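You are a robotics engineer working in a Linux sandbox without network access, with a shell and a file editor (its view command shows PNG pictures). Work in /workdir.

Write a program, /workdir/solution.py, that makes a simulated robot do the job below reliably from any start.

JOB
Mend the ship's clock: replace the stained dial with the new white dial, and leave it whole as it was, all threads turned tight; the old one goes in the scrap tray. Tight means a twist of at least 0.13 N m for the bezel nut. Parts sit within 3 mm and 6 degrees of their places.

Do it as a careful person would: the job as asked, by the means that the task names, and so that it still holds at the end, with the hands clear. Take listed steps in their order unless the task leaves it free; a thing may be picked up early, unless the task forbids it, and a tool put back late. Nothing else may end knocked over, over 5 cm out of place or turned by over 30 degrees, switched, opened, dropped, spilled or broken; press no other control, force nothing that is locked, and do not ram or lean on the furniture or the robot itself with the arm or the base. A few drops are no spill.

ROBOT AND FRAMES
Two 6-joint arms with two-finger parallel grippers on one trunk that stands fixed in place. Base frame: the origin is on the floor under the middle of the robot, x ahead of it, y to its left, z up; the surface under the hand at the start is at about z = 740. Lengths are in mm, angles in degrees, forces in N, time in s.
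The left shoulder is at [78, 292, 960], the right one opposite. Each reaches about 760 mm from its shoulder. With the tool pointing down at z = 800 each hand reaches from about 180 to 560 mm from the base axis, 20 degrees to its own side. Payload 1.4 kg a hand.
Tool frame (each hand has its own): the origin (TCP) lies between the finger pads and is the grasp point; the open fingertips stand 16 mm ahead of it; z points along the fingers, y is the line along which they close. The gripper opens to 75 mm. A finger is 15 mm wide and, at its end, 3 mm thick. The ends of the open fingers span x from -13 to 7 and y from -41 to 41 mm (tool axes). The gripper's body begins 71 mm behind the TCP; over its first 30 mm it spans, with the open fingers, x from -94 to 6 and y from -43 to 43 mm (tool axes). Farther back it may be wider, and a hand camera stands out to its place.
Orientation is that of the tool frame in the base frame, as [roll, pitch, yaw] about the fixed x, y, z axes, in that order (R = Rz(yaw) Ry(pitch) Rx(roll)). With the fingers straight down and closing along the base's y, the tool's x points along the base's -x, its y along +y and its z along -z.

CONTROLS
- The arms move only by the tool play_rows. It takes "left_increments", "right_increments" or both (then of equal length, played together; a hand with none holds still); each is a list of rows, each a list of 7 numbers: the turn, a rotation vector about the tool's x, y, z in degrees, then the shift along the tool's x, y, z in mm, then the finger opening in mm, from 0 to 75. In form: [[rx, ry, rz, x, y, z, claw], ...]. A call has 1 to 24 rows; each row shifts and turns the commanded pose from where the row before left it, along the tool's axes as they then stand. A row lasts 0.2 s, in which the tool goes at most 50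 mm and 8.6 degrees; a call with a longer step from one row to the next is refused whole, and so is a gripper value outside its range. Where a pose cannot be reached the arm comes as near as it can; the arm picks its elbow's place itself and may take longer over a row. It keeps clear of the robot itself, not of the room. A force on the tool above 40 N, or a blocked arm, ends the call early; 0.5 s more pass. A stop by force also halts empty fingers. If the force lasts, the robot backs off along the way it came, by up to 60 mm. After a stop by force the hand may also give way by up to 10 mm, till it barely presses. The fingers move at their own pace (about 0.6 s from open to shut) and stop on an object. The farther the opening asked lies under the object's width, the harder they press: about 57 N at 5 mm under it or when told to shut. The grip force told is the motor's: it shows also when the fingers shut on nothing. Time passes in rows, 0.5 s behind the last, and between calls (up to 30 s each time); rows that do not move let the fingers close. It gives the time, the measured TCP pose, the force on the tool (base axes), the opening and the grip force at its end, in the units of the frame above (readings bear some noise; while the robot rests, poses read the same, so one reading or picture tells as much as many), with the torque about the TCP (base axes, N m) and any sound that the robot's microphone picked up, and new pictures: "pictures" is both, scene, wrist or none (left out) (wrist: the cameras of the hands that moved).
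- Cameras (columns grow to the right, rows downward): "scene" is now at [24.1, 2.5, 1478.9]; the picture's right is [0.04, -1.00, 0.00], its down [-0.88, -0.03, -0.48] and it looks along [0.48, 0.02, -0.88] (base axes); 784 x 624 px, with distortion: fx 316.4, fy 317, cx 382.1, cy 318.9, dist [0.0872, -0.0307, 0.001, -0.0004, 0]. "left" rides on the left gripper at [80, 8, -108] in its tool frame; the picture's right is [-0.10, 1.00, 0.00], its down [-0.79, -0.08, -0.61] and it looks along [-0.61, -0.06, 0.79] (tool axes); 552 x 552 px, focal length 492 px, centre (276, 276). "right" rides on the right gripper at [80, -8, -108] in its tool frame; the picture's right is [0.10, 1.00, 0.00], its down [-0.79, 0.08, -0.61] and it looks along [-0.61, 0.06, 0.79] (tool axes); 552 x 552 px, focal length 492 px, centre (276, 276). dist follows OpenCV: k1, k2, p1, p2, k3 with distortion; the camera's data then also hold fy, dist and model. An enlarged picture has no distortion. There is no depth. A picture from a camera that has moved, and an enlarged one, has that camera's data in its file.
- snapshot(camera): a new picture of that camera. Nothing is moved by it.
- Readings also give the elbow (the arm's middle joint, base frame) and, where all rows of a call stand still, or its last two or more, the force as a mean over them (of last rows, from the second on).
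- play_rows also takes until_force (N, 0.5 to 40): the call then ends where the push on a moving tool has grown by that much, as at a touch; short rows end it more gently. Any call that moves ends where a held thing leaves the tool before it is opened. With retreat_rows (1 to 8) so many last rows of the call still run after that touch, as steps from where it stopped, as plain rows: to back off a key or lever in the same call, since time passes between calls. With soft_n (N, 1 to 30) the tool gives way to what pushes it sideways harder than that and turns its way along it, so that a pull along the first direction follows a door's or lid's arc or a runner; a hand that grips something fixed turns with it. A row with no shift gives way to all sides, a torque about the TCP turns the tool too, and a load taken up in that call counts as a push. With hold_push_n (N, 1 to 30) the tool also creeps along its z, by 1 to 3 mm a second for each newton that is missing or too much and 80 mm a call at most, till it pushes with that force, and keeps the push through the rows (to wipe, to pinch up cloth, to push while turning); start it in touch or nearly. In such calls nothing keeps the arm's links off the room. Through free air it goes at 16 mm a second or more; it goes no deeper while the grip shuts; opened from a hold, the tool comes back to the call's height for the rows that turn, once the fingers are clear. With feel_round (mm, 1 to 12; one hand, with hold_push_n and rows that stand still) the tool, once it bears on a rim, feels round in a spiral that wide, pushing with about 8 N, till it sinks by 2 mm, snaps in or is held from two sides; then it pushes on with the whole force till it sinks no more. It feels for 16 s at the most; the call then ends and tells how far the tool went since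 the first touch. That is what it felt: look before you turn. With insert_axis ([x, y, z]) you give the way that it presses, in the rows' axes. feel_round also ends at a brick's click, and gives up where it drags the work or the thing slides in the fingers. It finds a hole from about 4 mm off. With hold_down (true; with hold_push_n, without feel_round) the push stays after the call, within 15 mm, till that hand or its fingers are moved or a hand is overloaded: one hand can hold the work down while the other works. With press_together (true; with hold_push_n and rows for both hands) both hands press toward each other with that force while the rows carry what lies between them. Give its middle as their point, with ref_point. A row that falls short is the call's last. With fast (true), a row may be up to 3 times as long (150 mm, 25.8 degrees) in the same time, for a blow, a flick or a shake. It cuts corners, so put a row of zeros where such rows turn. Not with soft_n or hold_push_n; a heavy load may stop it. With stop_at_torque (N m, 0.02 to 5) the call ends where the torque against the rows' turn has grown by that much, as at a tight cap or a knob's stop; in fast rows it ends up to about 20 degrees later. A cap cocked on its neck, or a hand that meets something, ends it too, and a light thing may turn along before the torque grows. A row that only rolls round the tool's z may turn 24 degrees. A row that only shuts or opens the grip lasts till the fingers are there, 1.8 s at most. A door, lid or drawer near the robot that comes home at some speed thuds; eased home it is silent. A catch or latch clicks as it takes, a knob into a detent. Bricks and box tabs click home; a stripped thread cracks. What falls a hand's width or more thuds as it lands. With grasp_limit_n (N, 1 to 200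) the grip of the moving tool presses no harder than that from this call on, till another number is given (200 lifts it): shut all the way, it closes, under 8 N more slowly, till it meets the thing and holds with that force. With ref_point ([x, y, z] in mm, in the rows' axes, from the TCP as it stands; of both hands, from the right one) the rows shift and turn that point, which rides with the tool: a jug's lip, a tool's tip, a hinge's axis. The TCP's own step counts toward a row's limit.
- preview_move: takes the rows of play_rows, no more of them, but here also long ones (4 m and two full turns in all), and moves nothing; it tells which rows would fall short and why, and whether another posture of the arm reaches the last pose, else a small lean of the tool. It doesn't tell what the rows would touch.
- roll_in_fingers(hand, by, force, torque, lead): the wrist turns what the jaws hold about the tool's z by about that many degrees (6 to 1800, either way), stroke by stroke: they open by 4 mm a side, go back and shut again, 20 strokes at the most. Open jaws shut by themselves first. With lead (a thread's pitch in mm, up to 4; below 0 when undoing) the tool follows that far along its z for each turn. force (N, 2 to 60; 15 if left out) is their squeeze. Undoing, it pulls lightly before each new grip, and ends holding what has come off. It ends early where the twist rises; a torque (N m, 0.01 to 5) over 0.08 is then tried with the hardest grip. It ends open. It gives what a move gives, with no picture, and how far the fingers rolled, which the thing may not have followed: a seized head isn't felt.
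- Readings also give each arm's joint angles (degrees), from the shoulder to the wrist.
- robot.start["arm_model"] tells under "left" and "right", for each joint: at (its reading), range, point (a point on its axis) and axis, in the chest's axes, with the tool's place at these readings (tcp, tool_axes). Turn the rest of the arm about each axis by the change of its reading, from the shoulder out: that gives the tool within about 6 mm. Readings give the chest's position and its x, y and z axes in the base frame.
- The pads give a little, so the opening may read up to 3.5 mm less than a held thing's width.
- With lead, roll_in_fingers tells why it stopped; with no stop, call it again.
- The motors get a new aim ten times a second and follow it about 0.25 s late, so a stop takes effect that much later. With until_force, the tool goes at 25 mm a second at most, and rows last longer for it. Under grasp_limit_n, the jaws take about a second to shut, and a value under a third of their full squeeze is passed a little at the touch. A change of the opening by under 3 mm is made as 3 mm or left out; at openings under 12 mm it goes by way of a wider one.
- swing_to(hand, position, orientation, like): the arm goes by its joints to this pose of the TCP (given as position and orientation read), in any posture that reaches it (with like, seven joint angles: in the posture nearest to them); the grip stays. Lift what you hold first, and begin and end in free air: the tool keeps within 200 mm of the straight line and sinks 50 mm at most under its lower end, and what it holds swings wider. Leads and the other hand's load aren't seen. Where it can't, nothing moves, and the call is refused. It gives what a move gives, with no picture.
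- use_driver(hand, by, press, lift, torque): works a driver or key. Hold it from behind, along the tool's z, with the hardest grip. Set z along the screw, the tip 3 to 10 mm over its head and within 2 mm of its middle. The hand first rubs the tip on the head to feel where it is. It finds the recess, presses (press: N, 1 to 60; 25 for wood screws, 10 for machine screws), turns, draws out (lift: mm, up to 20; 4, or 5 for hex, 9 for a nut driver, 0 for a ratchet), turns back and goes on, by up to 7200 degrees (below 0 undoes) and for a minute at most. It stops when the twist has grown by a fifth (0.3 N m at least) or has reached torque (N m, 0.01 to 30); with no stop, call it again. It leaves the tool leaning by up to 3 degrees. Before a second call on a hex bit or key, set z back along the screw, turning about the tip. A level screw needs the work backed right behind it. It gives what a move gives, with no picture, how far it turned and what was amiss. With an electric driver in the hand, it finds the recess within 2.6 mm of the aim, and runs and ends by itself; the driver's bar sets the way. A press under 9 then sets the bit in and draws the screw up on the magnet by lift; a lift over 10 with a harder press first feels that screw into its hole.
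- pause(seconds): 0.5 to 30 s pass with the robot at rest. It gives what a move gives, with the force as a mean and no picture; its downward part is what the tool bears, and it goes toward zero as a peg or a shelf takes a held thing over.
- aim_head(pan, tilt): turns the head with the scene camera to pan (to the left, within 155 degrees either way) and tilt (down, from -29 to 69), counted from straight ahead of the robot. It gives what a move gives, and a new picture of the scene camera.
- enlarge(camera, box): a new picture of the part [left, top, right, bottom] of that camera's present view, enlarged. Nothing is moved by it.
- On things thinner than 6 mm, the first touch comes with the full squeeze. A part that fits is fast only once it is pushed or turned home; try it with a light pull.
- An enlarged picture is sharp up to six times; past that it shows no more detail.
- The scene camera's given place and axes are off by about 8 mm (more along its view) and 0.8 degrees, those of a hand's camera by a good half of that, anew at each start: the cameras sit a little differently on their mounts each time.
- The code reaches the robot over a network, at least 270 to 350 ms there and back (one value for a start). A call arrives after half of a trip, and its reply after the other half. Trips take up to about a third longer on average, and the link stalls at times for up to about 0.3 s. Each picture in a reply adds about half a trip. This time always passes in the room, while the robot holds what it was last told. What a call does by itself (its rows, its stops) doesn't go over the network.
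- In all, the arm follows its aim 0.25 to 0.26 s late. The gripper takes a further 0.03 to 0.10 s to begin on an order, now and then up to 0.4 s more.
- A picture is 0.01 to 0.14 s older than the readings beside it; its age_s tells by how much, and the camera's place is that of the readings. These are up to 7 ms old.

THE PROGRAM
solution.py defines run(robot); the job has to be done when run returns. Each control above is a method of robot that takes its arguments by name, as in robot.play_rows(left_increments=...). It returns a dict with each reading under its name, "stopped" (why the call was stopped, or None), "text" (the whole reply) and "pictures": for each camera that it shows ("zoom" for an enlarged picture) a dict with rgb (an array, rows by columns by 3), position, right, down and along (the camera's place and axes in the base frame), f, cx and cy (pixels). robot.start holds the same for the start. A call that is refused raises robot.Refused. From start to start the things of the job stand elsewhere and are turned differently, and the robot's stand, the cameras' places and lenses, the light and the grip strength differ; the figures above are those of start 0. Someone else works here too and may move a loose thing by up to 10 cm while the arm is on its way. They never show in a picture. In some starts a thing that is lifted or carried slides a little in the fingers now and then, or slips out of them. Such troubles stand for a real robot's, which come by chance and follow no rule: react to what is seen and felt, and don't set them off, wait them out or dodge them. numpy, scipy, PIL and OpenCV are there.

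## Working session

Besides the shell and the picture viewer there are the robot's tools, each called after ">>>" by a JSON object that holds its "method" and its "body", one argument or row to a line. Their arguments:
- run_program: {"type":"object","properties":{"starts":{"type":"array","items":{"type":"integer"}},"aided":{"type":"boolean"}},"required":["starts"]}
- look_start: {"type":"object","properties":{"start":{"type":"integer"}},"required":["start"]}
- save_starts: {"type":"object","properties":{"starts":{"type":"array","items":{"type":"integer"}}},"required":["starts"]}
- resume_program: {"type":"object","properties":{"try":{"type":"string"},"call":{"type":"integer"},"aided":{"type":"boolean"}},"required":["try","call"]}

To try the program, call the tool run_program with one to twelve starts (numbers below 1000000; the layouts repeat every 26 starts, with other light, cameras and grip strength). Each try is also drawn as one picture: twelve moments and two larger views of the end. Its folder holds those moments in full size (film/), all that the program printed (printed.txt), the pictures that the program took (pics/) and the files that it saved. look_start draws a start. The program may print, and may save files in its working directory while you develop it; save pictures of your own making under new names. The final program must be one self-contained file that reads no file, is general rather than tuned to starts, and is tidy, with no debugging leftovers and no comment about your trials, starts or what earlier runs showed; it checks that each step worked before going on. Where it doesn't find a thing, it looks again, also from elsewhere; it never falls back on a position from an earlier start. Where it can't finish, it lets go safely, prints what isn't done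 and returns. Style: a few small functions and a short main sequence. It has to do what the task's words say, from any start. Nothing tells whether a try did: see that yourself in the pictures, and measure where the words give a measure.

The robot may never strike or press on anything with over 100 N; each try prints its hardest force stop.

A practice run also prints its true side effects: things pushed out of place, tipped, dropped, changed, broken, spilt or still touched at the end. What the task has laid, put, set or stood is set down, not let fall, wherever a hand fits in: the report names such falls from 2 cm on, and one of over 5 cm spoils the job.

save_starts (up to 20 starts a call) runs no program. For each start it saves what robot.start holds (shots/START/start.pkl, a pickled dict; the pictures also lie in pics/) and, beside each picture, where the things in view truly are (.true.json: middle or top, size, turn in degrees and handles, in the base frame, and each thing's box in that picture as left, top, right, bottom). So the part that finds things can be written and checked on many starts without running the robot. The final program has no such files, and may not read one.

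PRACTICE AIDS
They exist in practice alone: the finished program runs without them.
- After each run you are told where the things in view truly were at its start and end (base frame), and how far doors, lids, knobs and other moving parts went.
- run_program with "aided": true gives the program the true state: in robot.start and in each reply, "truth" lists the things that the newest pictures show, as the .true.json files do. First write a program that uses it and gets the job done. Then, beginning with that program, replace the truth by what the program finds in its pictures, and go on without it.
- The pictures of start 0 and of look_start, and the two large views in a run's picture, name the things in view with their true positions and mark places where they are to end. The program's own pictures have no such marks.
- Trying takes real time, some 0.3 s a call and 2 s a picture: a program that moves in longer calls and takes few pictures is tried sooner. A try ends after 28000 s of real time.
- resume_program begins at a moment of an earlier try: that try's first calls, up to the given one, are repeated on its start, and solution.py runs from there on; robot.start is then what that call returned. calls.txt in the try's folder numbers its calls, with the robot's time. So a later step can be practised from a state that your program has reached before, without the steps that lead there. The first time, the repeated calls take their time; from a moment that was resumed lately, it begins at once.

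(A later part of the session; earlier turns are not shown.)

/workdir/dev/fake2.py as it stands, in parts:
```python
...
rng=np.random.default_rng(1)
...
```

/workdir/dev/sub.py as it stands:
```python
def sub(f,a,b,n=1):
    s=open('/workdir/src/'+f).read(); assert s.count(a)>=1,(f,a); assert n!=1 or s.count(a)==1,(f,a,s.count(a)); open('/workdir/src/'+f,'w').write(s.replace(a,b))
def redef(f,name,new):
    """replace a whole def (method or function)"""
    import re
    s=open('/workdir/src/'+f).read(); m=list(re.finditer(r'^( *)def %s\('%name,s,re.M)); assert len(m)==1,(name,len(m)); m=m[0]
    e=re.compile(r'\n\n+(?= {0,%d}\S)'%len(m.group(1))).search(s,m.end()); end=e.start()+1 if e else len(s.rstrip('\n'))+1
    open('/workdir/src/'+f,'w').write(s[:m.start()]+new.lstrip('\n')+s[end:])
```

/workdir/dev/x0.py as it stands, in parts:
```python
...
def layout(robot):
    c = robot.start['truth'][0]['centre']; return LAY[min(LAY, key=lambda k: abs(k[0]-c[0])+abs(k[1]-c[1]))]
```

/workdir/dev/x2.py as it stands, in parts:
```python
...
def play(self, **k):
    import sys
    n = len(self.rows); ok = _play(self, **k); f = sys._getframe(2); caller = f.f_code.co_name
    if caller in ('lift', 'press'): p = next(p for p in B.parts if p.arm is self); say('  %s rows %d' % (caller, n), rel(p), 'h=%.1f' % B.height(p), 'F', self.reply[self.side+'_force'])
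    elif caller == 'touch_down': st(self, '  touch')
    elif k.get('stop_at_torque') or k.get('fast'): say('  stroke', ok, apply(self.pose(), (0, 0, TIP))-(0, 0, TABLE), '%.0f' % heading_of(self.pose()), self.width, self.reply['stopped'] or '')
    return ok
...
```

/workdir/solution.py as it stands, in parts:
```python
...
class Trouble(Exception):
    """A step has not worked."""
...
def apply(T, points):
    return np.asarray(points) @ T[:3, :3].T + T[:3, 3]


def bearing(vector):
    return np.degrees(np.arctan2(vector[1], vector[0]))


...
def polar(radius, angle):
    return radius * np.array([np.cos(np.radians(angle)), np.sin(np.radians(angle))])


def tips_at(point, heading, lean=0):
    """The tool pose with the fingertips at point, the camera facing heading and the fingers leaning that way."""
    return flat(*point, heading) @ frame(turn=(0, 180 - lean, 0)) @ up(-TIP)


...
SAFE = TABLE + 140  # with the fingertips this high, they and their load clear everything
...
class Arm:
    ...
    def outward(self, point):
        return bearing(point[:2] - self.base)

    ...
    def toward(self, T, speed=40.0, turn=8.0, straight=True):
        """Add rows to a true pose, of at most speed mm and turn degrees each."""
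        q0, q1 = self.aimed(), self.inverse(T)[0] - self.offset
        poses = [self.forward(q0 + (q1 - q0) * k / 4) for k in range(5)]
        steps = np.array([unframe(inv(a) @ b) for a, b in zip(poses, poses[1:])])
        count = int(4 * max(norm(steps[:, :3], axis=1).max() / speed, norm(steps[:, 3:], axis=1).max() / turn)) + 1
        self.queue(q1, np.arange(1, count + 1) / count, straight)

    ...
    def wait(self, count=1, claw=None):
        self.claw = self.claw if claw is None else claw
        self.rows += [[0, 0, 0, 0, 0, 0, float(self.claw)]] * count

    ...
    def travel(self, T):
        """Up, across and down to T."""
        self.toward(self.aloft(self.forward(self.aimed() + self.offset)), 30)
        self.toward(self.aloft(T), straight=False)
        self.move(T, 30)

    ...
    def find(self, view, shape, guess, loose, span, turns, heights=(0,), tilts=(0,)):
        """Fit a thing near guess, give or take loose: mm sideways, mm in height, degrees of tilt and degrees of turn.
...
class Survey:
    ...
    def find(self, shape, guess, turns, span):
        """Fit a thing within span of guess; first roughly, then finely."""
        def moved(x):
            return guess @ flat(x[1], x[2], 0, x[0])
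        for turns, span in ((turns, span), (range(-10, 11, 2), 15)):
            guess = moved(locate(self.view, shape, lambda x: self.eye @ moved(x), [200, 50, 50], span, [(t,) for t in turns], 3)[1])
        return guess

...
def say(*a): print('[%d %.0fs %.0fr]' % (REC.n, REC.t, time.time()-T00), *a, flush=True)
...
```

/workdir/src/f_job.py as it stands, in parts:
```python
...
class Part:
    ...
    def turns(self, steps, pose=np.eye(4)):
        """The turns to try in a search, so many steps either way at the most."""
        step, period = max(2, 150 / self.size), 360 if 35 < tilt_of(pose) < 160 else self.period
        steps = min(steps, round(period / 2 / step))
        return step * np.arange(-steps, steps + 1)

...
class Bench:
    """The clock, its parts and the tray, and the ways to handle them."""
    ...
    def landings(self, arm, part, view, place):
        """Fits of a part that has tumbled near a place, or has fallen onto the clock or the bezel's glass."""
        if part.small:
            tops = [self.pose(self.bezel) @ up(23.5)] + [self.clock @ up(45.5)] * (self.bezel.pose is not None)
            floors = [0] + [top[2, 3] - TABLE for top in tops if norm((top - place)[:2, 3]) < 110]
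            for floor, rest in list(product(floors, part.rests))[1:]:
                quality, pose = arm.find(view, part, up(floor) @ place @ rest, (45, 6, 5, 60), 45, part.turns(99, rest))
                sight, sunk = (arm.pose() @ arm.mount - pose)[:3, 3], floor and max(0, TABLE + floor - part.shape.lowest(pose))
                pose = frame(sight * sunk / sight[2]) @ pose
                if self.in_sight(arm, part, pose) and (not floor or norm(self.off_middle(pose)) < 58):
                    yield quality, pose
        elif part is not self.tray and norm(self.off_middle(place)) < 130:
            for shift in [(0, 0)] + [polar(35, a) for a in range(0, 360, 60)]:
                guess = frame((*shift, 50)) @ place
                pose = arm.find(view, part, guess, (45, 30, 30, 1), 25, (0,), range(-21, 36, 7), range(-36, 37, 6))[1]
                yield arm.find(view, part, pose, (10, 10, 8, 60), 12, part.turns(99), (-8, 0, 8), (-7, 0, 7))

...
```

```bash
cd /workdir && python - <<'E'
exec(open('dev/sub.py').read())
sub('f_job.py',"yield arm.find(view, part, pose, (10, 10, 8, 60), 12, part.turns(99), (-8, 0, 8), (-7, 0, 7))","yield arm.find(view, part, pose, (5, 5, 3, 60), 5, part.turns(99))")
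E
cat > dev/x5.py <<'E'
DROPS = {2: [('take_off', 'minute hand', 25), ('install', 'hour hand', 20), ('install', 'bezel', 20)],
         13: [('take_off', 'hour hand', 30), ('install', 'white dial', 25), ('install', 'minute hand', 30)],
         22: [('take_off', 'minute hand', 42), ('scrap', 'stained dial', 40), ('install', 'minute hand', 15)],
         10: [('take_off', 'bezel', 35), ('install', 'hour hand', 38), ('screw_on', 'bezel nut', 45)],
         19: [('unscrew', 'bezel nut', 62), ('take_off', 'hour hand', 14), ('install', 'minute hand', 110)]}
_attempt2 = attempt; NOW = None; PLAN5 = []
def attempt(b, step, part):
    global NOW
    NOW = step.__name__; _attempt2(b, step, part)
_inspect = Bench.inspect
def inspect(b, part):
    import sys
    _inspect(b, part)
    hit = [d for d in PLAN5 if d[:2] == (NOW, part.name)]
    if hit and sys._getframe(1).f_code.co_name in ('carry', 'unscrew'):
        PLAN5.remove(hit[0]); radius = hit[0][2]; rng = np.random.default_rng(radius + len(PLAN5))
        arm = part.arm; c = b.clock[:2, 3]; way = rng.uniform(0, 360)
        xy = c + polar(radius, bearing(arm.base - c) + rng.uniform(-70, 70) + (180 if radius < 40 and rng.random() < .5 else 0))
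        head = arm.outward(xy); off = apply(tips_at((0, 0, 0), head, 0) @ part.held, (0, 0, 0))[:2]
        arm.travel(tips_at((*(xy - off - polar(15, way)), SAFE), head, 0))
        arm.toward(tips_at((*(xy - off - polar(8, way)), SAFE), head, 0), 8); arm.claw = part.opening
        arm.toward(tips_at((*(xy - off + polar(15, way)), SAFE), head, 0), 8); arm.wait(4); arm.play()
        say('DROPPED', part.name, xy); raise Trouble('dropped on purpose')
Bench.inspect = inspect
_main = main
def main(robot):
    PLAN5.extend(DROPS.get(layout(robot), [])); _main(robot)
E
./build.sh dev/x0.py dev/x2.py dev/x5.py && python -c "
import ast;ast.parse(open('solution.py').read())" && (time python dev/fake.py 0 3 7 14 24 2>&1 | tail -8) && (time python dev/fake2.py 0 3 2>&1 | tail -8)
```

```text
Traceback (most recent call last):
  File "/workdir/dev/fake.py", line 47, in <module>
    t0=time.time(); r,b=fake(k); print('==',k,end=' ')
                        ~~~~^^^
  File "/workdir/dev/fake.py", line 33, in fake
    T={x['name']:x for x in S[k][2] if 'centre' in x}; c=np.mean([x['centre'] for x in S[k][2] if x['name']=='bezel nut'],0)
                            ~^^^
KeyError: 24
Traceback (most recent call last):
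  File "/workdir/dev/fake2.py", line 15, in <module>
    Bench.seek=settle; _drag=Bench.drag; Bench.drag=lambda s,p:(print("drag",end=" "),_drag(s,p))
                             ^^^^^^^^^^
AttributeError: type object 'Bench' has no attribute 'drag'
real	0m59.121s
user	0m59.064s
sys	0m0.190s

real	0m0.365s
user	0m0.515s
sys	0m0.044s
```

```bash
cd /workdir && sed -i 's/; _drag=Bench.drag; Bench.drag=lambda s,p:(print("drag",end=" "),_drag(s,p))//' dev/fake2.py && (python dev/fake.py 0 7 14 2>&1 | tail -8 | cut -c1-300) && (python dev/fake2.py 0 3 2>&1 | tail -8 | cut -c1-400)
```

```text
== 0 bezel0 minul0 hourl0 stair0 whitl16 hourl0 minul0 bezel0 bezel0 bezel0 bezel0   calls 253 pics 174 sim 855 cpu 15
== 7 bezer0 minur0 hourr0 stair0 whitl0 hourr0 minur0 bezel0 bezer0 bezel0 bezel0   calls 261 pics 174 sim 874 cpu 11
== 14 bezel0 minul0 hourr0 stair0 whitl0 hourr0 minul0 bezel0 bezel0 bezel0 bezel0   calls 273 pics 178 sim 886 cpu 17
3 bezel nut 3 0 [397.  66.]: l31 ->2 l31 ->0  calls 22 cpu 1
3 bezel nut 3 1 [345. 137.]: l31 ->2 l31 ->0  calls 20 cpu 1
3 minute hand 1 1 [316. -84.]: r0 ->0  calls 11 cpu 0
3 minute hand 2 1 [365. 148.]: l32 ->0  calls 11 cpu 2
3 minute hand 3 1 [307. -68.]: l0 ->3 l31 ->2 l0 ->0  calls 31 cpu 1
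3 hour hand 1 2 [375.  26.]: r0 ->0  calls 11 cpu 0
3 hour hand 2 2 [405.  65.]: l0 ->0  calls 11 cpu 0
3 hour hand 3 2 [360.  54.]: TROUBLE no grip serves for the hour hand calls 0 cpu 0
```

>>> {"method": "run_program", "body": {
  "starts": [2,13,22,10,19,5,9,12,14,15,18,24],
  "aided": true
}}

```text
start 2: the program ran to its end; ended at 668 s after 268 calls; force stops 0; side effects: none; picture: runs/025_start2/film.png
truly, at the start (base frame, mm): clock case middle [390.0, 77.0, 783.0], turned -51.0 degrees; white dial middle [293.0, 304.0, 745.0], turned 162.0 degrees; glazed bezel middle [378.0, 67.0, 800.0], turned -51.0 degrees; hour hand middle [385.0, 83.0, 792.0], turned -51.0 degrees; minute hand middle [401.0, 67.0, 800.0], turned -51.0 degrees; bezel nut middle [452.0, 48.0, 822.0], turned -51.0 degrees; bezel nut middle [374.0, 143.0, 822.0], turned -51.0 degrees; bezel nut middle [331.0, 28.0, 822.0], turned -51.0 degrees; stained dial middle [387.0, 74.0, 789.0], turned -51.0 degrees; scrap tray top [430.0, -182.0, 744.0], turned -90.0 degrees; scrap tray middle [430.0, -182.0, 748.0], turned -90.0 degrees; ship clock leaflet middle [663.0, 86.0, 873.0], turned -103.0 degrees
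truly, at the end (base frame, mm): clock case middle [390.0, 77.0, 783.0], turned -50.0 degrees; white dial middle [387.0, 75.0, 789.0], turned -51.0 degrees; glazed bezel middle [449.0, 279.0, 756.0], turned -33.0 degrees; hour hand middle [193.0, 159.0, 744.0], turned -51.0 degrees; minute hand middle [277.0, -91.0, 744.0], turned -32.0 degrees; bezel nut middle [320.0, -28.0, 746.0], turned 101.0 degrees; bezel nut middle [362.0, 197.0, 746.0], turned 169.0 degrees; bezel nut middle [276.0, 15.0, 746.0], turned 89.0 degrees; stained dial middle [428.0, -185.0, 749.0], turned -121.0 degrees; scrap tray top [430.0, -182.0, 744.0], turned -90.0 degrees; red lock knob middle [288.0, 522.0, 746.0], turned -90.0 degrees; steel clamp nut middle [230.0, 522.0, 747.0], turned -90.0 degrees; rest saddle middle [367.0, 524.0, 759.0], turned -90.0 degrees; tailstock middle [458.0, 519.0, 780.0], turned -90.0 degrees; tail runner middle [300.0, 632.0, 766.0], turned -90.0 degrees; scrap tray middle [430.0, -182.0, 748.0], turned -90.0 degrees
GAVE UP install has failed for the hour hand
calls 268 sim 667.4 real 2196

start 13: the program ran to its end; ended at 758 s after 261 calls; force stops 0; side effects: none; picture: runs/025_start13/film.png
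truly, at the start (base frame, mm): clock case middle [452.0, 47.0, 783.0], turned -89.0 degrees; white dial middle [395.0, 258.0, 745.0], turned 110.0 degrees; glazed bezel middle [437.0, 47.0, 800.0], turned -89.0 degrees; hour hand middle [452.0, 56.0, 792.0], turned -89.0 degrees; minute hand middle [455.0, 33.0, 800.0], turned -89.0 degrees; bezel nut middle [484.0, -14.0, 822.0], turned -89.0 degrees; bezel nut middle [481.0, 109.0, 822.0], turned -89.0 degrees; bezel nut middle [376.0, 45.0, 822.0], turned -89.0 degrees; stained dial middle [449.0, 47.0, 789.0], turned -89.0 degrees; scrap tray top [430.0, -182.0, 744.0], turned -90.0 degrees; scrap tray middle [430.0, -182.0, 748.0], turned -90.0 degrees; ship clock leaflet middle [671.0, 49.0, 873.0], turned -94.0 degrees
truly, at the end (base frame, mm): clock case middle [379.0, 60.0, 783.0], turned -81.0 degrees; white dial middle [395.0, 258.0, 745.0], turned 110.0 degrees; glazed bezel middle [278.0, -54.0, 756.0], turned -86.0 degrees; hour hand middle [377.0, 69.0, 792.0], turned -81.0 degrees; minute hand middle [383.0, 46.0, 800.0], turned -81.0 degrees; bezel nut middle [292.0, 82.0, 746.0], turned 112.0 degrees; bezel nut middle [466.0, 168.0, 746.0], turned 99.0 degrees; bezel nut middle [315.0, 121.0, 746.0], turned -170.0 degrees; stained dial middle [375.0, 60.0, 789.0], turned -81.0 degrees; scrap tray top [430.0, -182.0, 744.0], turned -90.0 degrees; red lock knob middle [288.0, 522.0, 746.0], turned -90.0 degrees; steel clamp nut middle [230.0, 522.0, 747.0], turned -90.0 degrees; rest saddle middle [366.0, 524.0, 759.0], turned -90.0 degrees; tailstock middle [458.0, 519.0, 780.0], turned -90.0 degrees; tail runner middle [300.0, 632.0, 766.0], turned -90.0 degrees; scrap tray middle [430.0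, -182.0, 748.0], turned -90.0 degrees
GAVE UP take_off has failed for the minute hand
calls 261 sim 758.3 real 2814

start 22: the program ran to its end; ended at 634 s after 227 calls; force stops 0; side effects: none; picture: runs/025_start22/film.png
truly, at the start (base frame, mm): clock case middle [370.0, 48.0, 783.0], turned -74.0 degrees; white dial middle [432.0, 277.0, 745.0], turned -8.0 degrees; glazed bezel middle [355.0, 44.0, 800.0], turned -74.0 degrees; hour hand middle [368.0, 57.0, 792.0], turned -74.0 degrees; minute hand middle [376.0, 35.0, 800.0], turned -74.0 degrees; bezel nut middle [415.0, -3.0, 822.0], turned -74.0 degrees; bezel nut middle [382.0, 116.0, 822.0], turned -74.0 degrees; bezel nut middle [296.0, 28.0, 822.0], turned -74.0 degrees; stained dial middle [366.0, 47.0, 789.0], turned -74.0 degrees; scrap tray top [430.0, -182.0, 744.0], turned -90.0 degrees; scrap tray middle [430.0, -182.0, 748.0], turned -90.0 degrees; ship clock leaflet middle [657.0, 7.0, 873.0], turned -92.0 degrees; rest saddle middle [367.0, 524.0, 759.0], turned -90.0 degrees; red lock knob middle [288.0, 522.0, 746.0], turned -90.0 degrees; tailstock middle [458.0, 519.0, 780.0], turned -90.0 degrees
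truly, at the end (base frame, mm): clock case middle [341.0, 30.0, 783.0], turned -73.0 degrees; white dial middle [432.0, 277.0, 745.0], turned -8.0 degrees; glazed bezel middle [287.0, 198.0, 756.0], turned -51.0 degrees; hour hand middle [338.0, 38.0, 792.0], turned -73.0 degrees; minute hand middle [347.0, 17.0, 800.0], turned -73.0 degrees; bezel nut middle [302.0, -59.0, 746.0], turned -162.0 degrees; bezel nut middle [423.0, 186.0, 746.0], turned 109.0 degrees; bezel nut middle [248.0, 27.0, 746.0], turned 66.0 degrees; stained dial middle [337.0, 29.0, 789.0], turned -73.0 degrees; scrap tray top [430.0, -182.0, 744.0], turned -90.0 degrees; red lock knob middle [288.0, 522.0, 746.0], turned -90.0 degrees; steel clamp nut middle [230.0, 522.0, 747.0], turned -90.0 degrees; rest saddle middle [367.0, 524.0, 759.0], turned -90.0 degrees; scrap tray middle [430.0, -182.0, 748.0], turned -90.0 degrees; tailstock middle [458.0, 519.0, 780.0], turned -90.0 degrees; tail runner middle [300.0, 632.0, 766.0], turned -90.0 degrees
GAVE UP take_off has failed for the minute hand
calls 227 sim 633.6 real 2333

start 10: the program ran to its end; ended at 578 s after 139 calls; force stops 0; side effects: none; picture: runs/025_start10/film.png
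truly, at the start (base frame, mm): clock case middle [367.0, 73.0, 783.0], turned -91.0 degrees; white dial middle [581.0, 212.0, 745.0], turned -98.0 degrees; glazed bezel middle [352.0, 73.0, 800.0], turned -91.0 degrees; hour hand middle [367.0, 82.0, 792.0], turned -91.0 degrees; minute hand middle [369.0, 58.0, 800.0], turned -91.0 degrees; bezel nut middle [396.0, 11.0, 822.0], turned -91.0 degrees; bezel nut middle [398.0, 134.0, 822.0], turned -91.0 degrees; bezel nut middle [290.0, 74.0, 822.0], turned -91.0 degrees; stained dial middle [363.0, 73.0, 789.0], turned -91.0 degrees; scrap tray top [480.0, -232.0, 744.0], turned -90.0 degrees; scrap tray middle [480.0, -232.0, 748.0], turned -90.0 degrees; red lock knob middle [338.0, 472.0, 746.0], turned -90.0 degrees; steel clamp nut middle [280.0, 472.0, 747.0], turned -90.0 degrees; rest saddle middle [417.0, 474.0, 759.0], turned -90.0 degrees; tailstock middle [508.0, 469.0, 780.0], turned -90.0 degrees; tail runner middle [350.0, 582.0, 766.0], turned -90.0 degrees
truly, at the end (base frame, mm): clock case middle [366.0, 73.0, 783.0], turned -91.0 degrees; white dial middle [581.0, 212.0, 745.0], turned -98.0 degrees; glazed bezel middle [407.0, 70.0, 808.0], turned -87.0 degrees; hour hand middle [366.0, 82.0, 792.0], turned -91.0 degrees; minute hand middle [368.0, 59.0, 800.0], turned -91.0 degrees; bezel nut middle [324.0, -45.0, 746.0], turned 73.0 degrees; bezel nut middle [482.0, 193.0, 746.0], turned 94.0 degrees; bezel nut middle [265.0, -3.0, 746.0], turned 72.0 degrees; stained dial middle [362.0, 74.0, 789.0], turned -92.0 degrees; scrap tray top [480.0, -232.0, 744.0], turned -90.0 degrees; steel clamp nut middle [280.0, 472.0, 747.0], turned -90.0 degrees; red lock knob middle [338.0, 472.0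, 746.0], turned -90.0 degrees; rest saddle middle [417.0, 474.0, 759.0], turned -90.0 degrees; tail runner middle [350.0, 582.0, 766.0], turned -90.0 degrees; tailstock middle [508.0, 469.0, 780.0], turned -90.0 degrees; scrap tray middle [480.0, -232.0, 748.0], turned -90.0 degrees
GAVE UP take_off has failed for the bezel
calls 139 sim 577.4 real 2032

start 19: the program ran to its end; ended at 702 s after 258 calls; force stops 0; side effects: none; picture: runs/025_start19/film.png
truly, at the start (base frame, mm): clock case middle [399.0, 22.0, 783.0], turned -122.0 degrees; white dial middle [564.0, 230.0, 745.0], turned 65.0 degrees; glazed bezel middle [386.0, 30.0, 800.0], turned -122.0 degrees; hour hand middle [404.0, 29.0, 792.0], turned -122.0 degrees; minute hand middle [393.0, 8.0, 800.0], turned -122.0 degrees; bezel nut middle [392.0, -46.0, 822.0], turned -122.0 degrees; bezel nut middle [457.0, 58.0, 822.0], turned -122.0 degrees; bezel nut middle [334.0, 62.0, 822.0], turned -122.0 degrees; stained dial middle [396.0, 24.0, 789.0], turned -122.0 degrees; scrap tray top [530.0, -182.0, 744.0], turned -90.0 degrees; scrap tray middle [530.0, -182.0, 748.0], turned -90.0 degrees; steel clamp nut middle [330.0, 522.0, 747.0], turned -90.0 degrees; red lock knob middle [388.0, 522.0, 746.0], turned -90.0 degrees
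truly, at the end (base frame, mm): clock case middle [363.0, 22.0, 783.0], turned -123.0 degrees; white dial middle [564.0, 230.0, 745.0], turned 65.0 degrees; glazed bezel middle [389.0, 207.0, 756.0], turned -57.0 degrees; hour hand middle [368.0, 30.0, 792.0], turned -123.0 degrees; minute hand middle [357.0, 9.0, 800.0], turned -123.0 degrees; bezel nut middle [304.0, 129.0, 746.0], turned -59.0 degrees; bezel nut middle [305.0, -55.0, 746.0], turned 32.0 degrees; bezel nut middle [337.0, 111.0, 746.0], turned 141.0 degrees; stained dial middle [360.0, 24.0, 789.0], turned -123.0 degrees; scrap tray top [530.0, -182.0, 744.0], turned -90.0 degrees; steel clamp nut middle [330.0, 522.0, 747.0], turned -90.0 degrees; red lock knob middle [388.0, 522.0, 746.0], turned -90.0 degrees; rest saddle middle [467.0, 524.0, 759.0], turned -90.0 degrees; tail runner middle [400.0, 632.0, 766.0], turned -90.0 degrees; scrap tray middle [530.0, -182.0, 748.0], turned -90.0 degrees; tailstock middle [558.0, 519.0, 780.0], turned -90.0 degrees
GAVE UP take_off has failed for the minute hand
calls 258 sim 701.5 real 2470

start 5: the program ran to its end; ended at 1308 s after 499 calls; force stops 0; side effects: none; picture: runs/025_start5/film.png
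truly, at the start (base frame, mm): clock case middle [368.0, -29.0, 783.0], turned -115.0 degrees; white dial middle [368.0, 195.0, 745.0], turned 9.0 degrees; glazed bezel middle [354.0, -22.0, 800.0], turned -115.0 degrees; hour hand middle [371.0, -21.0, 792.0], turned -115.0 degrees; minute hand middle [364.0, -43.0, 800.0], turned -115.0 degrees; bezel nut middle [369.0, -97.0, 822.0], turned -115.0 degrees; bezel nut middle [421.0, 15.0, 822.0], turned -115.0 degrees; bezel nut middle [298.0, 3.0, 822.0], turned -115.0 degrees; stained dial middle [365.0, -27.0, 789.0], turned -115.0 degrees; scrap tray top [430.0, -232.0, 744.0], turned -90.0 degrees; scrap tray middle [430.0, -232.0, 748.0], turned -90.0 degrees; ship clock leaflet middle [663.0, 76.0, 873.0], turned -89.0 degrees; red lock knob middle [288.0, 472.0, 746.0], turned -90.0 degrees; rest saddle middle [367.0, 474.0, 759.0], turned -90.0 degrees; tailstock middle [458.0, 469.0, 780.0], turned -90.0 degrees
truly, at the end (base frame, mm): clock case middle [367.0, -29.0, 783.0], turned -116.0 degrees; white dial middle [364.0, -27.0, 789.0], turned -116.0 degrees; glazed bezel middle [354.0, -22.0, 800.0], turned -116.0 degrees; hour hand middle [371.0, -21.0, 792.0], turned -115.0 degrees; minute hand middle [363.0, -43.0, 800.0], turned -116.0 degrees; bezel nut middle [368.0, -97.0, 822.0], turned -17.0 degrees; bezel nut middle [421.0, 14.0, 822.0], turned 88.0 degrees; bezel nut middle [298.0, 4.0, 822.0], turned 42.0 degrees; stained dial middle [432.0, -234.0, 749.0], turned -141.0 degrees; scrap tray top [430.0, -232.0, 744.0], turned -90.0 degrees; red lock knob middle [288.0, 472.0, 746.0], turned -90.0 degrees; steel clamp nut middle [230.0, 472.0, 747.0], turned -90.0 degrees; rest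 saddle middle [367.0, 474.0, 759.0], turned -90.0 degrees; tail runner middle [300.0, 582.0, 766.0], turned -90.0 degrees; tailstock middle [458.0, 469.0, 780.0], turned -90.0 degrees; scrap tray middle [430.0, -232.0, 748.0], turned -90.0 degrees
ALL DONE
calls 499 sim 1308.0 real 4286

start 9: the program ran to its end; ended at 706 s after 250 calls; force stops 0; side effects: none; picture: runs/025_start9/film.png
truly, at the start (base frame, mm): clock case middle [407.0, 48.0, 783.0], turned -48.0 degrees; white dial middle [389.0, 374.0, 745.0], turned 149.0 degrees; glazed bezel middle [395.0, 38.0, 800.0], turned -48.0 degrees; hour hand middle [401.0, 54.0, 792.0], turned -48.0 degrees; minute hand middle [418.0, 38.0, 800.0], turned -48.0 degrees; bezel nut middle [470.0, 22.0, 822.0], turned -48.0 degrees; bezel nut middle [388.0, 114.0, 822.0], turned -48.0 degrees; bezel nut middle [350.0, -3.0, 822.0], turned -48.0 degrees; stained dial middle [404.0, 45.0, 789.0], turned -48.0 degrees; scrap tray top [430.0, -182.0, 744.0], turned -90.0 degrees; scrap tray middle [430.0, -182.0, 748.0], turned -90.0 degrees; ship clock leaflet middle [693.0, -6.0, 873.0], turned -97.0 degrees
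truly, at the end (base frame, mm): clock case middle [384.0, 85.0, 783.0], turned -54.0 degrees; white dial middle [389.0, 374.0, 745.0], turned 149.0 degrees; glazed bezel middle [323.0, 218.0, 756.0], turned -44.0 degrees; hour hand middle [379.0, 92.0, 792.0], turned -54.0 degrees; minute hand middle [394.0, 75.0, 800.0], turned -54.0 degrees; bezel nut middle [321.0, -44.0, 746.0], turned 75.0 degrees; bezel nut middle [287.0, 95.0, 746.0], turned 57.0 degrees; bezel nut middle [295.0, 0.0, 746.0], turned 158.0 degrees; stained dial middle [381.0, 83.0, 789.0], turned -54.0 degrees; scrap tray top [430.0, -182.0, 744.0], turned -90.0 degrees; red lock knob middle [288.0, 522.0, 746.0], turned -90.0 degrees; steel clamp nut middle [230.0, 522.0, 747.0], turned -90.0 degrees; rest saddle middle [367.0, 524.0, 759.0], turned -90.0 degrees; tailstock middle [458.0, 519.0, 780.0], turned -90.0 degrees; tail runner middle [300.0, 632.0, 766.0], turned -90.0 degrees; scrap tray middle [430.0, -182.0, 748.0], turned -90.0 degrees
GAVE UP take_off has failed for the minute hand
calls 250 sim 705.8 real 2635

start 12: the program ran to its end; ended at 1368 s after 528 calls; force stops 0; side effects: none; picture: runs/025_start12/film.png
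truly, at the start (base frame, mm): clock case middle [440.0, 74.0, 783.0], turned -71.0 degrees; white dial middle [562.0, 251.0, 745.0], turned -4.0 degrees; glazed bezel middle [425.0, 69.0, 800.0], turned -71.0 degrees; hour hand middle [437.0, 82.0, 792.0], turned -71.0 degrees; minute hand middle [446.0, 61.0, 800.0], turned -71.0 degrees; bezel nut middle [488.0, 26.0, 822.0], turned -71.0 degrees; bezel nut middle [448.0, 142.0, 822.0], turned -71.0 degrees; bezel nut middle [367.0, 49.0, 822.0], turned -71.0 degrees; stained dial middle [436.0, 73.0, 789.0], turned -71.0 degrees; scrap tray top [530.0, -182.0, 744.0], turned -90.0 degrees; scrap tray middle [530.0, -182.0, 748.0], turned -90.0 degrees; steel clamp nut middle [330.0, 522.0, 747.0], turned -90.0 degrees; red lock knob middle [388.0, 522.0, 746.0], turned -90.0 degrees
truly, at the end (base frame, mm): clock case middle [438.0, 75.0, 783.0], turned -69.0 degrees; white dial middle [435.0, 74.0, 789.0], turned -69.0 degrees; glazed bezel middle [423.0, 70.0, 800.0], turned -69.0 degrees; hour hand middle [435.0, 84.0, 792.0], turned -70.0 degrees; minute hand middle [445.0, 63.0, 800.0], turned -68.0 degrees; bezel nut middle [488.0, 29.0, 822.0], turned -28.0 degrees; bezel nut middle [444.0, 144.0, 822.0], turned 105.0 degrees; bezel nut middle [367.0, 48.0, 822.0], turned -52.0 degrees; stained dial middle [535.0, -183.0, 749.0], turned -68.0 degrees; scrap tray top [530.0, -182.0, 744.0], turned -90.0 degrees; steel clamp nut middle [330.0, 522.0, 747.0], turned -90.0 degrees; red lock knob middle [388.0, 522.0, 746.0], turned -90.0 degrees; rest saddle middle [467.0, 524.0, 759.0], turned -90.0 degrees; tail runner middle [400.0, 632.0, 766.0], turned -90.0 degrees; scrap tray middle [530.0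, -182.0, 748.0], turned -90.0 degrees; tailstock middle [558.0, 519.0, 780.0], turned -90.0 degrees
ALL DONE
calls 528 sim 1368.2 real 4395

start 14: the program ran to its end; ended at 1512 s after 592 calls; force stops 0; side effects: none; picture: runs/025_start14/film.png
truly, at the start (base frame, mm): clock case middle [269.0, 45.0, 783.0], turned -61.0 degrees; white dial middle [496.0, 0.0, 745.0], turned 11.0 degrees; glazed bezel middle [256.0, 38.0, 800.0], turned -61.0 degrees; hour hand middle [265.0, 53.0, 792.0], turned -61.0 degrees; minute hand middle [278.0, 34.0, 800.0], turned -61.0 degrees; bezel nut middle [326.0, 6.0, 822.0], turned -61.0 degrees; bezel nut middle [266.0, 114.0, 822.0], turned -61.0 degrees; bezel nut middle [203.0, 8.0, 822.0], turned -61.0 degrees; stained dial middle [266.0, 44.0, 789.0], turned -61.0 degrees; scrap tray top [430.0, -182.0, 744.0], turned -90.0 degrees; scrap tray middle [430.0, -182.0, 748.0], turned -90.0 degrees; ship clock leaflet middle [694.0, -25.0, 873.0], turned -91.0 degrees
truly, at the end (base frame, mm): clock case middle [269.0, 49.0, 783.0], turned -60.0 degrees; white dial middle [266.0, 47.0, 789.0], turned -60.0 degrees; glazed bezel middle [255.0, 42.0, 800.0], turned -60.0 degrees; hour hand middle [265.0, 57.0, 792.0], turned -60.0 degrees; minute hand middle [278.0, 37.0, 800.0], turned -60.0 degrees; bezel nut middle [326.0, 11.0, 822.0], turned 133.0 degrees; bezel nut middle [264.0, 117.0, 822.0], turned 168.0 degrees; bezel nut middle [203.0, 10.0, 822.0], turned -48.0 degrees; stained dial middle [430.0, -187.0, 749.0], turned -100.0 degrees; scrap tray top [430.0, -182.0, 744.0], turned -90.0 degrees; red lock knob middle [288.0, 522.0, 746.0], turned -90.0 degrees; steel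 clamp nut middle [230.0, 522.0, 747.0], turned -90.0 degrees; rest saddle middle [367.0, 524.0, 759.0], turned -90.0 degrees; tailstock middle [458.0, 519.0, 780.0], turned -90.0 degrees; tail runner middle [300.0, 632.0, 766.0], turned -90.0 degrees; scrap tray middle [430.0, -182.0, 748.0], turned -90.0 degrees
ALL DONE
calls 592 sim 1512.3 real 5323

start 15: the program ran to its end; ended at 718 s after 268 calls; force stops 0; side effects: none; picture: runs/025_start15/film.png
truly, at the start (base frame, mm): clock case middle [321.0, 9.0, 783.0], turned -76.0 degrees; white dial middle [488.0, 315.0, 745.0], turned -94.0 degrees; glazed bezel middle [306.0, 6.0, 800.0], turned -76.0 degrees; hour hand middle [319.0, 18.0, 792.0], turned -76.0 degrees; minute hand middle [326.0, -4.0, 800.0], turned -76.0 degrees; bezel nut middle [365.0, -43.0, 822.0], turned -76.0 degrees; bezel nut middle [335.0, 76.0, 822.0], turned -76.0 degrees; bezel nut middle [247.0, -9.0, 822.0], turned -76.0 degrees; stained dial middle [317.0, 8.0, 789.0], turned -76.0 degrees; scrap tray top [430.0, -232.0, 744.0], turned -90.0 degrees; scrap tray middle [430.0, -232.0, 748.0], turned -90.0 degrees; ship clock leaflet middle [643.0, -110.0, 873.0], turned -93.0 degrees; red lock knob middle [288.0, 472.0, 746.0], turned -90.0 degrees; steel clamp nut middle [230.0, 472.0, 747.0], turned -90.0 degrees; rest saddle middle [367.0, 474.0, 759.0], turned -90.0 degrees
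truly, at the end (base frame, mm): clock case middle [285.0, -41.0, 783.0], turned -77.0 degrees; white dial middle [488.0, 315.0, 745.0], turned -94.0 degrees; glazed bezel middle [287.0, -174.0, 756.0], turned -168.0 degrees; hour hand middle [283.0, -32.0, 792.0], turned -77.0 degrees; minute hand middle [290.0, -54.0, 800.0], turned -77.0 degrees; bezel nut middle [395.0, -83.0, 746.0], turned -68.0 degrees; bezel nut middle [323.0, 128.0, 746.0], turned 140.0 degrees; bezel nut middle [454.0, -87.0, 746.0], turned 63.0 degrees; stained dial middle [281.0, -41.0, 789.0], turned -77.0 degrees; scrap tray top [430.0, -232.0, 744.0], turned -90.0 degrees; red lock knob middle [288.0, 472.0, 746.0], turned -90.0 degrees; steel clamp nut middle [230.0, 472.0, 747.0], turned -90.0 degrees; rest saddle middle [367.0, 474.0, 759.0], turned -90.0 degrees; tail runner middle [300.0, 582.0, 766.0], turned -90.0 degrees; scrap tray middle [430.0, -232.0, 748.0], turned -90.0 degrees; tailstock middle [458.0, 469.0, 780.0], turned -90.0 degrees
GAVE UP take_off has failed for the minute hand
calls 268 sim 718.2 real 2472

start 18: the program ran to its end; ended at 1255 s after 496 calls; force stops 0; side effects: none; picture: runs/025_start18/film.png
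truly, at the start (base frame, mm): clock case middle [434.0, 115.0, 783.0], turned -110.0 degrees; white dial middle [387.0, 320.0, 745.0], turned 74.0 degrees; glazed bezel middle [420.0, 121.0, 800.0], turned -110.0 degrees; hour hand middle [437.0, 124.0, 792.0], turned -110.0 degrees; minute hand middle [431.0, 101.0, 800.0], turned -110.0 degrees; bezel nut middle [441.0, 47.0, 822.0], turned -110.0 degrees; bezel nut middle [484.0, 163.0, 822.0], turned -110.0 degrees; bezel nut middle [362.0, 142.0, 822.0], turned -110.0 degrees; stained dial middle [431.0, 117.0, 789.0], turned -110.0 degrees; scrap tray middle [480.0, -182.0, 748.0], turned -90.0 degrees; red lock knob middle [338.0, 522.0, 746.0], turned -90.0 degrees; steel clamp nut middle [280.0, 522.0, 747.0], turned -90.0 degrees; rest saddle middle [417.0, 524.0, 759.0], turned -90.0 degrees; tailstock middle [508.0, 519.0, 780.0], turned -90.0 degrees; tail runner middle [350.0, 632.0, 766.0], turned -90.0 degrees
truly, at the end (base frame, mm): clock case middle [434.0, 116.0, 783.0], turned -109.0 degrees; white dial middle [431.0, 118.0, 789.0], turned -109.0 degrees; glazed bezel middle [421.0, 121.0, 800.0], turned -109.0 degrees; hour hand middle [437.0, 124.0, 792.0], turned -109.0 degrees; minute hand middle [431.0, 102.0, 800.0], turned -109.0 degrees; bezel nut middle [442.0, 48.0, 822.0], turned 36.0 degrees; bezel nut middle [483.0, 164.0, 822.0], turned 15.0 degrees; bezel nut middle [362.0, 141.0, 822.0], turned 13.0 degrees; stained dial middle [494.0, -194.0, 749.0], turned 123.0 degrees; scrap tray top [480.0, -182.0, 744.0], turned -90.0 degrees; steel clamp nut middle [280.0, 522.0, 747.0], turned -90.0 degrees; red lock knob middle [338.0, 522.0, 746.0], turned -90.0 degrees; rest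 saddle middle [417.0, 524.0, 759.0], turned -90.0 degrees; tail runner middle [350.0, 632.0, 766.0], turned -90.0 degrees; scrap tray middle [480.0, -182.0, 748.0], turned -90.0 degrees; tailstock middle [508.0, 519.0, 780.0], turned -90.0 degrees
ALL DONE
calls 496 sim 1255.2 real 4203

start 24: the program ran to its end; ended at 914 s after 301 calls; force stops 2, the hardest at 40 N; side effects: none; picture: runs/025_start24/film.png
truly, at the start (base frame, mm): clock case middle [351.0, 113.0, 783.0], turned -103.0 degrees; white dial middle [275.0, 308.0, 745.0], turned 41.0 degrees; glazed bezel middle [336.0, 116.0, 800.0], turned -103.0 degrees; hour hand middle [353.0, 121.0, 792.0], turned -103.0 degrees; minute hand middle [350.0, 98.0, 800.0], turned -103.0 degrees; bezel nut middle [367.0, 46.0, 822.0], turned -103.0 degrees; bezel nut middle [394.0, 166.0, 822.0], turned -103.0 degrees; bezel nut middle [276.0, 130.0, 822.0], turned -103.0 degrees; stained dial middle [347.0, 114.0, 789.0], turned -103.0 degrees; scrap tray top [574.0, 34.0, 744.0], turned -45.0 degrees; ship clock leaflet middle [486.0, 424.0, 873.0], turned -34.0 degrees; scrap tray middle [574.0, 34.0, 748.0], turned -45.0 degrees; tailstock middle [98.0, 549.0, 780.0], turned -45.0 degrees; rest saddle middle [30.0, 488.0, 759.0], turned -45.0 degrees
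truly, at the end (base frame, mm): clock case middle [348.0, 124.0, 783.0], turned -105.0 degrees; white dial middle [275.0, 308.0, 745.0], turned 41.0 degrees; glazed bezel middle [399.0, 258.0, 756.0], turned -51.0 degrees; hour hand middle [245.0, 91.0, 744.0], turned -59.0 degrees; minute hand middle [547.0, 202.0, 744.0], turned -51.0 degrees; bezel nut middle [383.0, -10.0, 746.0], turned 71.0 degrees; bezel nut middle [493.0, 161.0, 746.0], turned 67.0 degrees; bezel nut middle [318.0, -4.0, 746.0], turned 62.0 degrees; stained dial middle [554.0, 59.0, 756.0], turned -157.0 degrees; scrap tray top [574.0, 35.0, 744.0], turned -45.0 degrees; ship clock leaflet middle [486.0, 424.0, 873.0], turned -34.0 degrees; rest saddle middle [30.0, 488.0, 759.0], turned -45.0 degrees
GAVE UP scrap has failed for the stained dial
calls 301 sim 913.4 real 2823
```

```bash
cd /workdir; for k in 2 13 22 10 19 5 9 12 14 15 18 24; do echo == $k; grep -E "^[a-z_]+: |GAVE|left the tool|DROPPED" runs/025_start$k/log.txt | cut -c1-110 | uniq -c; done
```

```text
== 2
      1 [129 371s 1373r] DROPPED minute hand [397.34  54.19]
      1 take_off: dropped on purpose
      1 install: the hour hand is not in its place
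      5 install: a pose was out of reach
      1 [267 665s 2194r] GAVE UP install has failed for the hour hand
== 13
      6 take_off: the minute hand does not come up
      1 [259 751s 2799r] GAVE UP take_off has failed for the minute hand
== 22
      3 take_off: the minute hand does not come up
      1 take_off: the clock is not in its place
      1 take_off: the minute hand does not come up
      1 take_off: the clock is not in its place
      1 [225 625s 2324r] GAVE UP take_off has failed for the minute hand
== 10
      1 [113 344s 1283r] DROPPED bezel [392.76  65.6 ]
      1 take_off: dropped on purpose
      1 take_off: the bezel is not in its place
      4 take_off: no grip serves for the bezel
      1 [138 543s 2001r] GAVE UP take_off has failed for the bezel
== 19
      1 [38 116s 416r] DROPPED bezel nut [347.64 -23.65]
      1 unscrew: dropped on purpose
      2 take_off: the minute hand does not come up
      1 take_off: the clock is not in its place
      1 take_off: the minute hand does not come up
      1    [233 play_rows] stopped in row 9 (left hand): the held thing left the tool; the commanded pose is now the m
      1 take_off: stopped in row 9 (left hand): the held thing left the tool; the commanded pose is now the measured o
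      1 take_off: the minute hand does not come up
      1 [256 694s 2455r] GAVE UP take_off has failed for the minute hand
== 5
== 9
      6 take_off: the minute hand does not come up
      1 [248 699s 2622r] GAVE UP take_off has failed for the minute hand
== 12
      1 screw_on: the bezel nut is not in its place
      1 screw_on: the fingers do not get down beside the bezel nut
== 14
== 15
      1 unscrew: the bezel nut is not in the fingers
      6 take_off: the minute hand does not come up
      1 [266 712s 2458r] GAVE UP take_off has failed for the minute hand
== 18
== 24
      1 take_off: the fingers do not get down beside the hour hand
      1 take_off: the hour hand does not come up
      1 scrap: stopped in row 4 (left hand): the force on the tool passed its limit at 40 N (the readings are from aft
      5 scrap: the stained dial is not in its place
      1 [300 908s 2814r] GAVE UP scrap has failed for the stained dial
```

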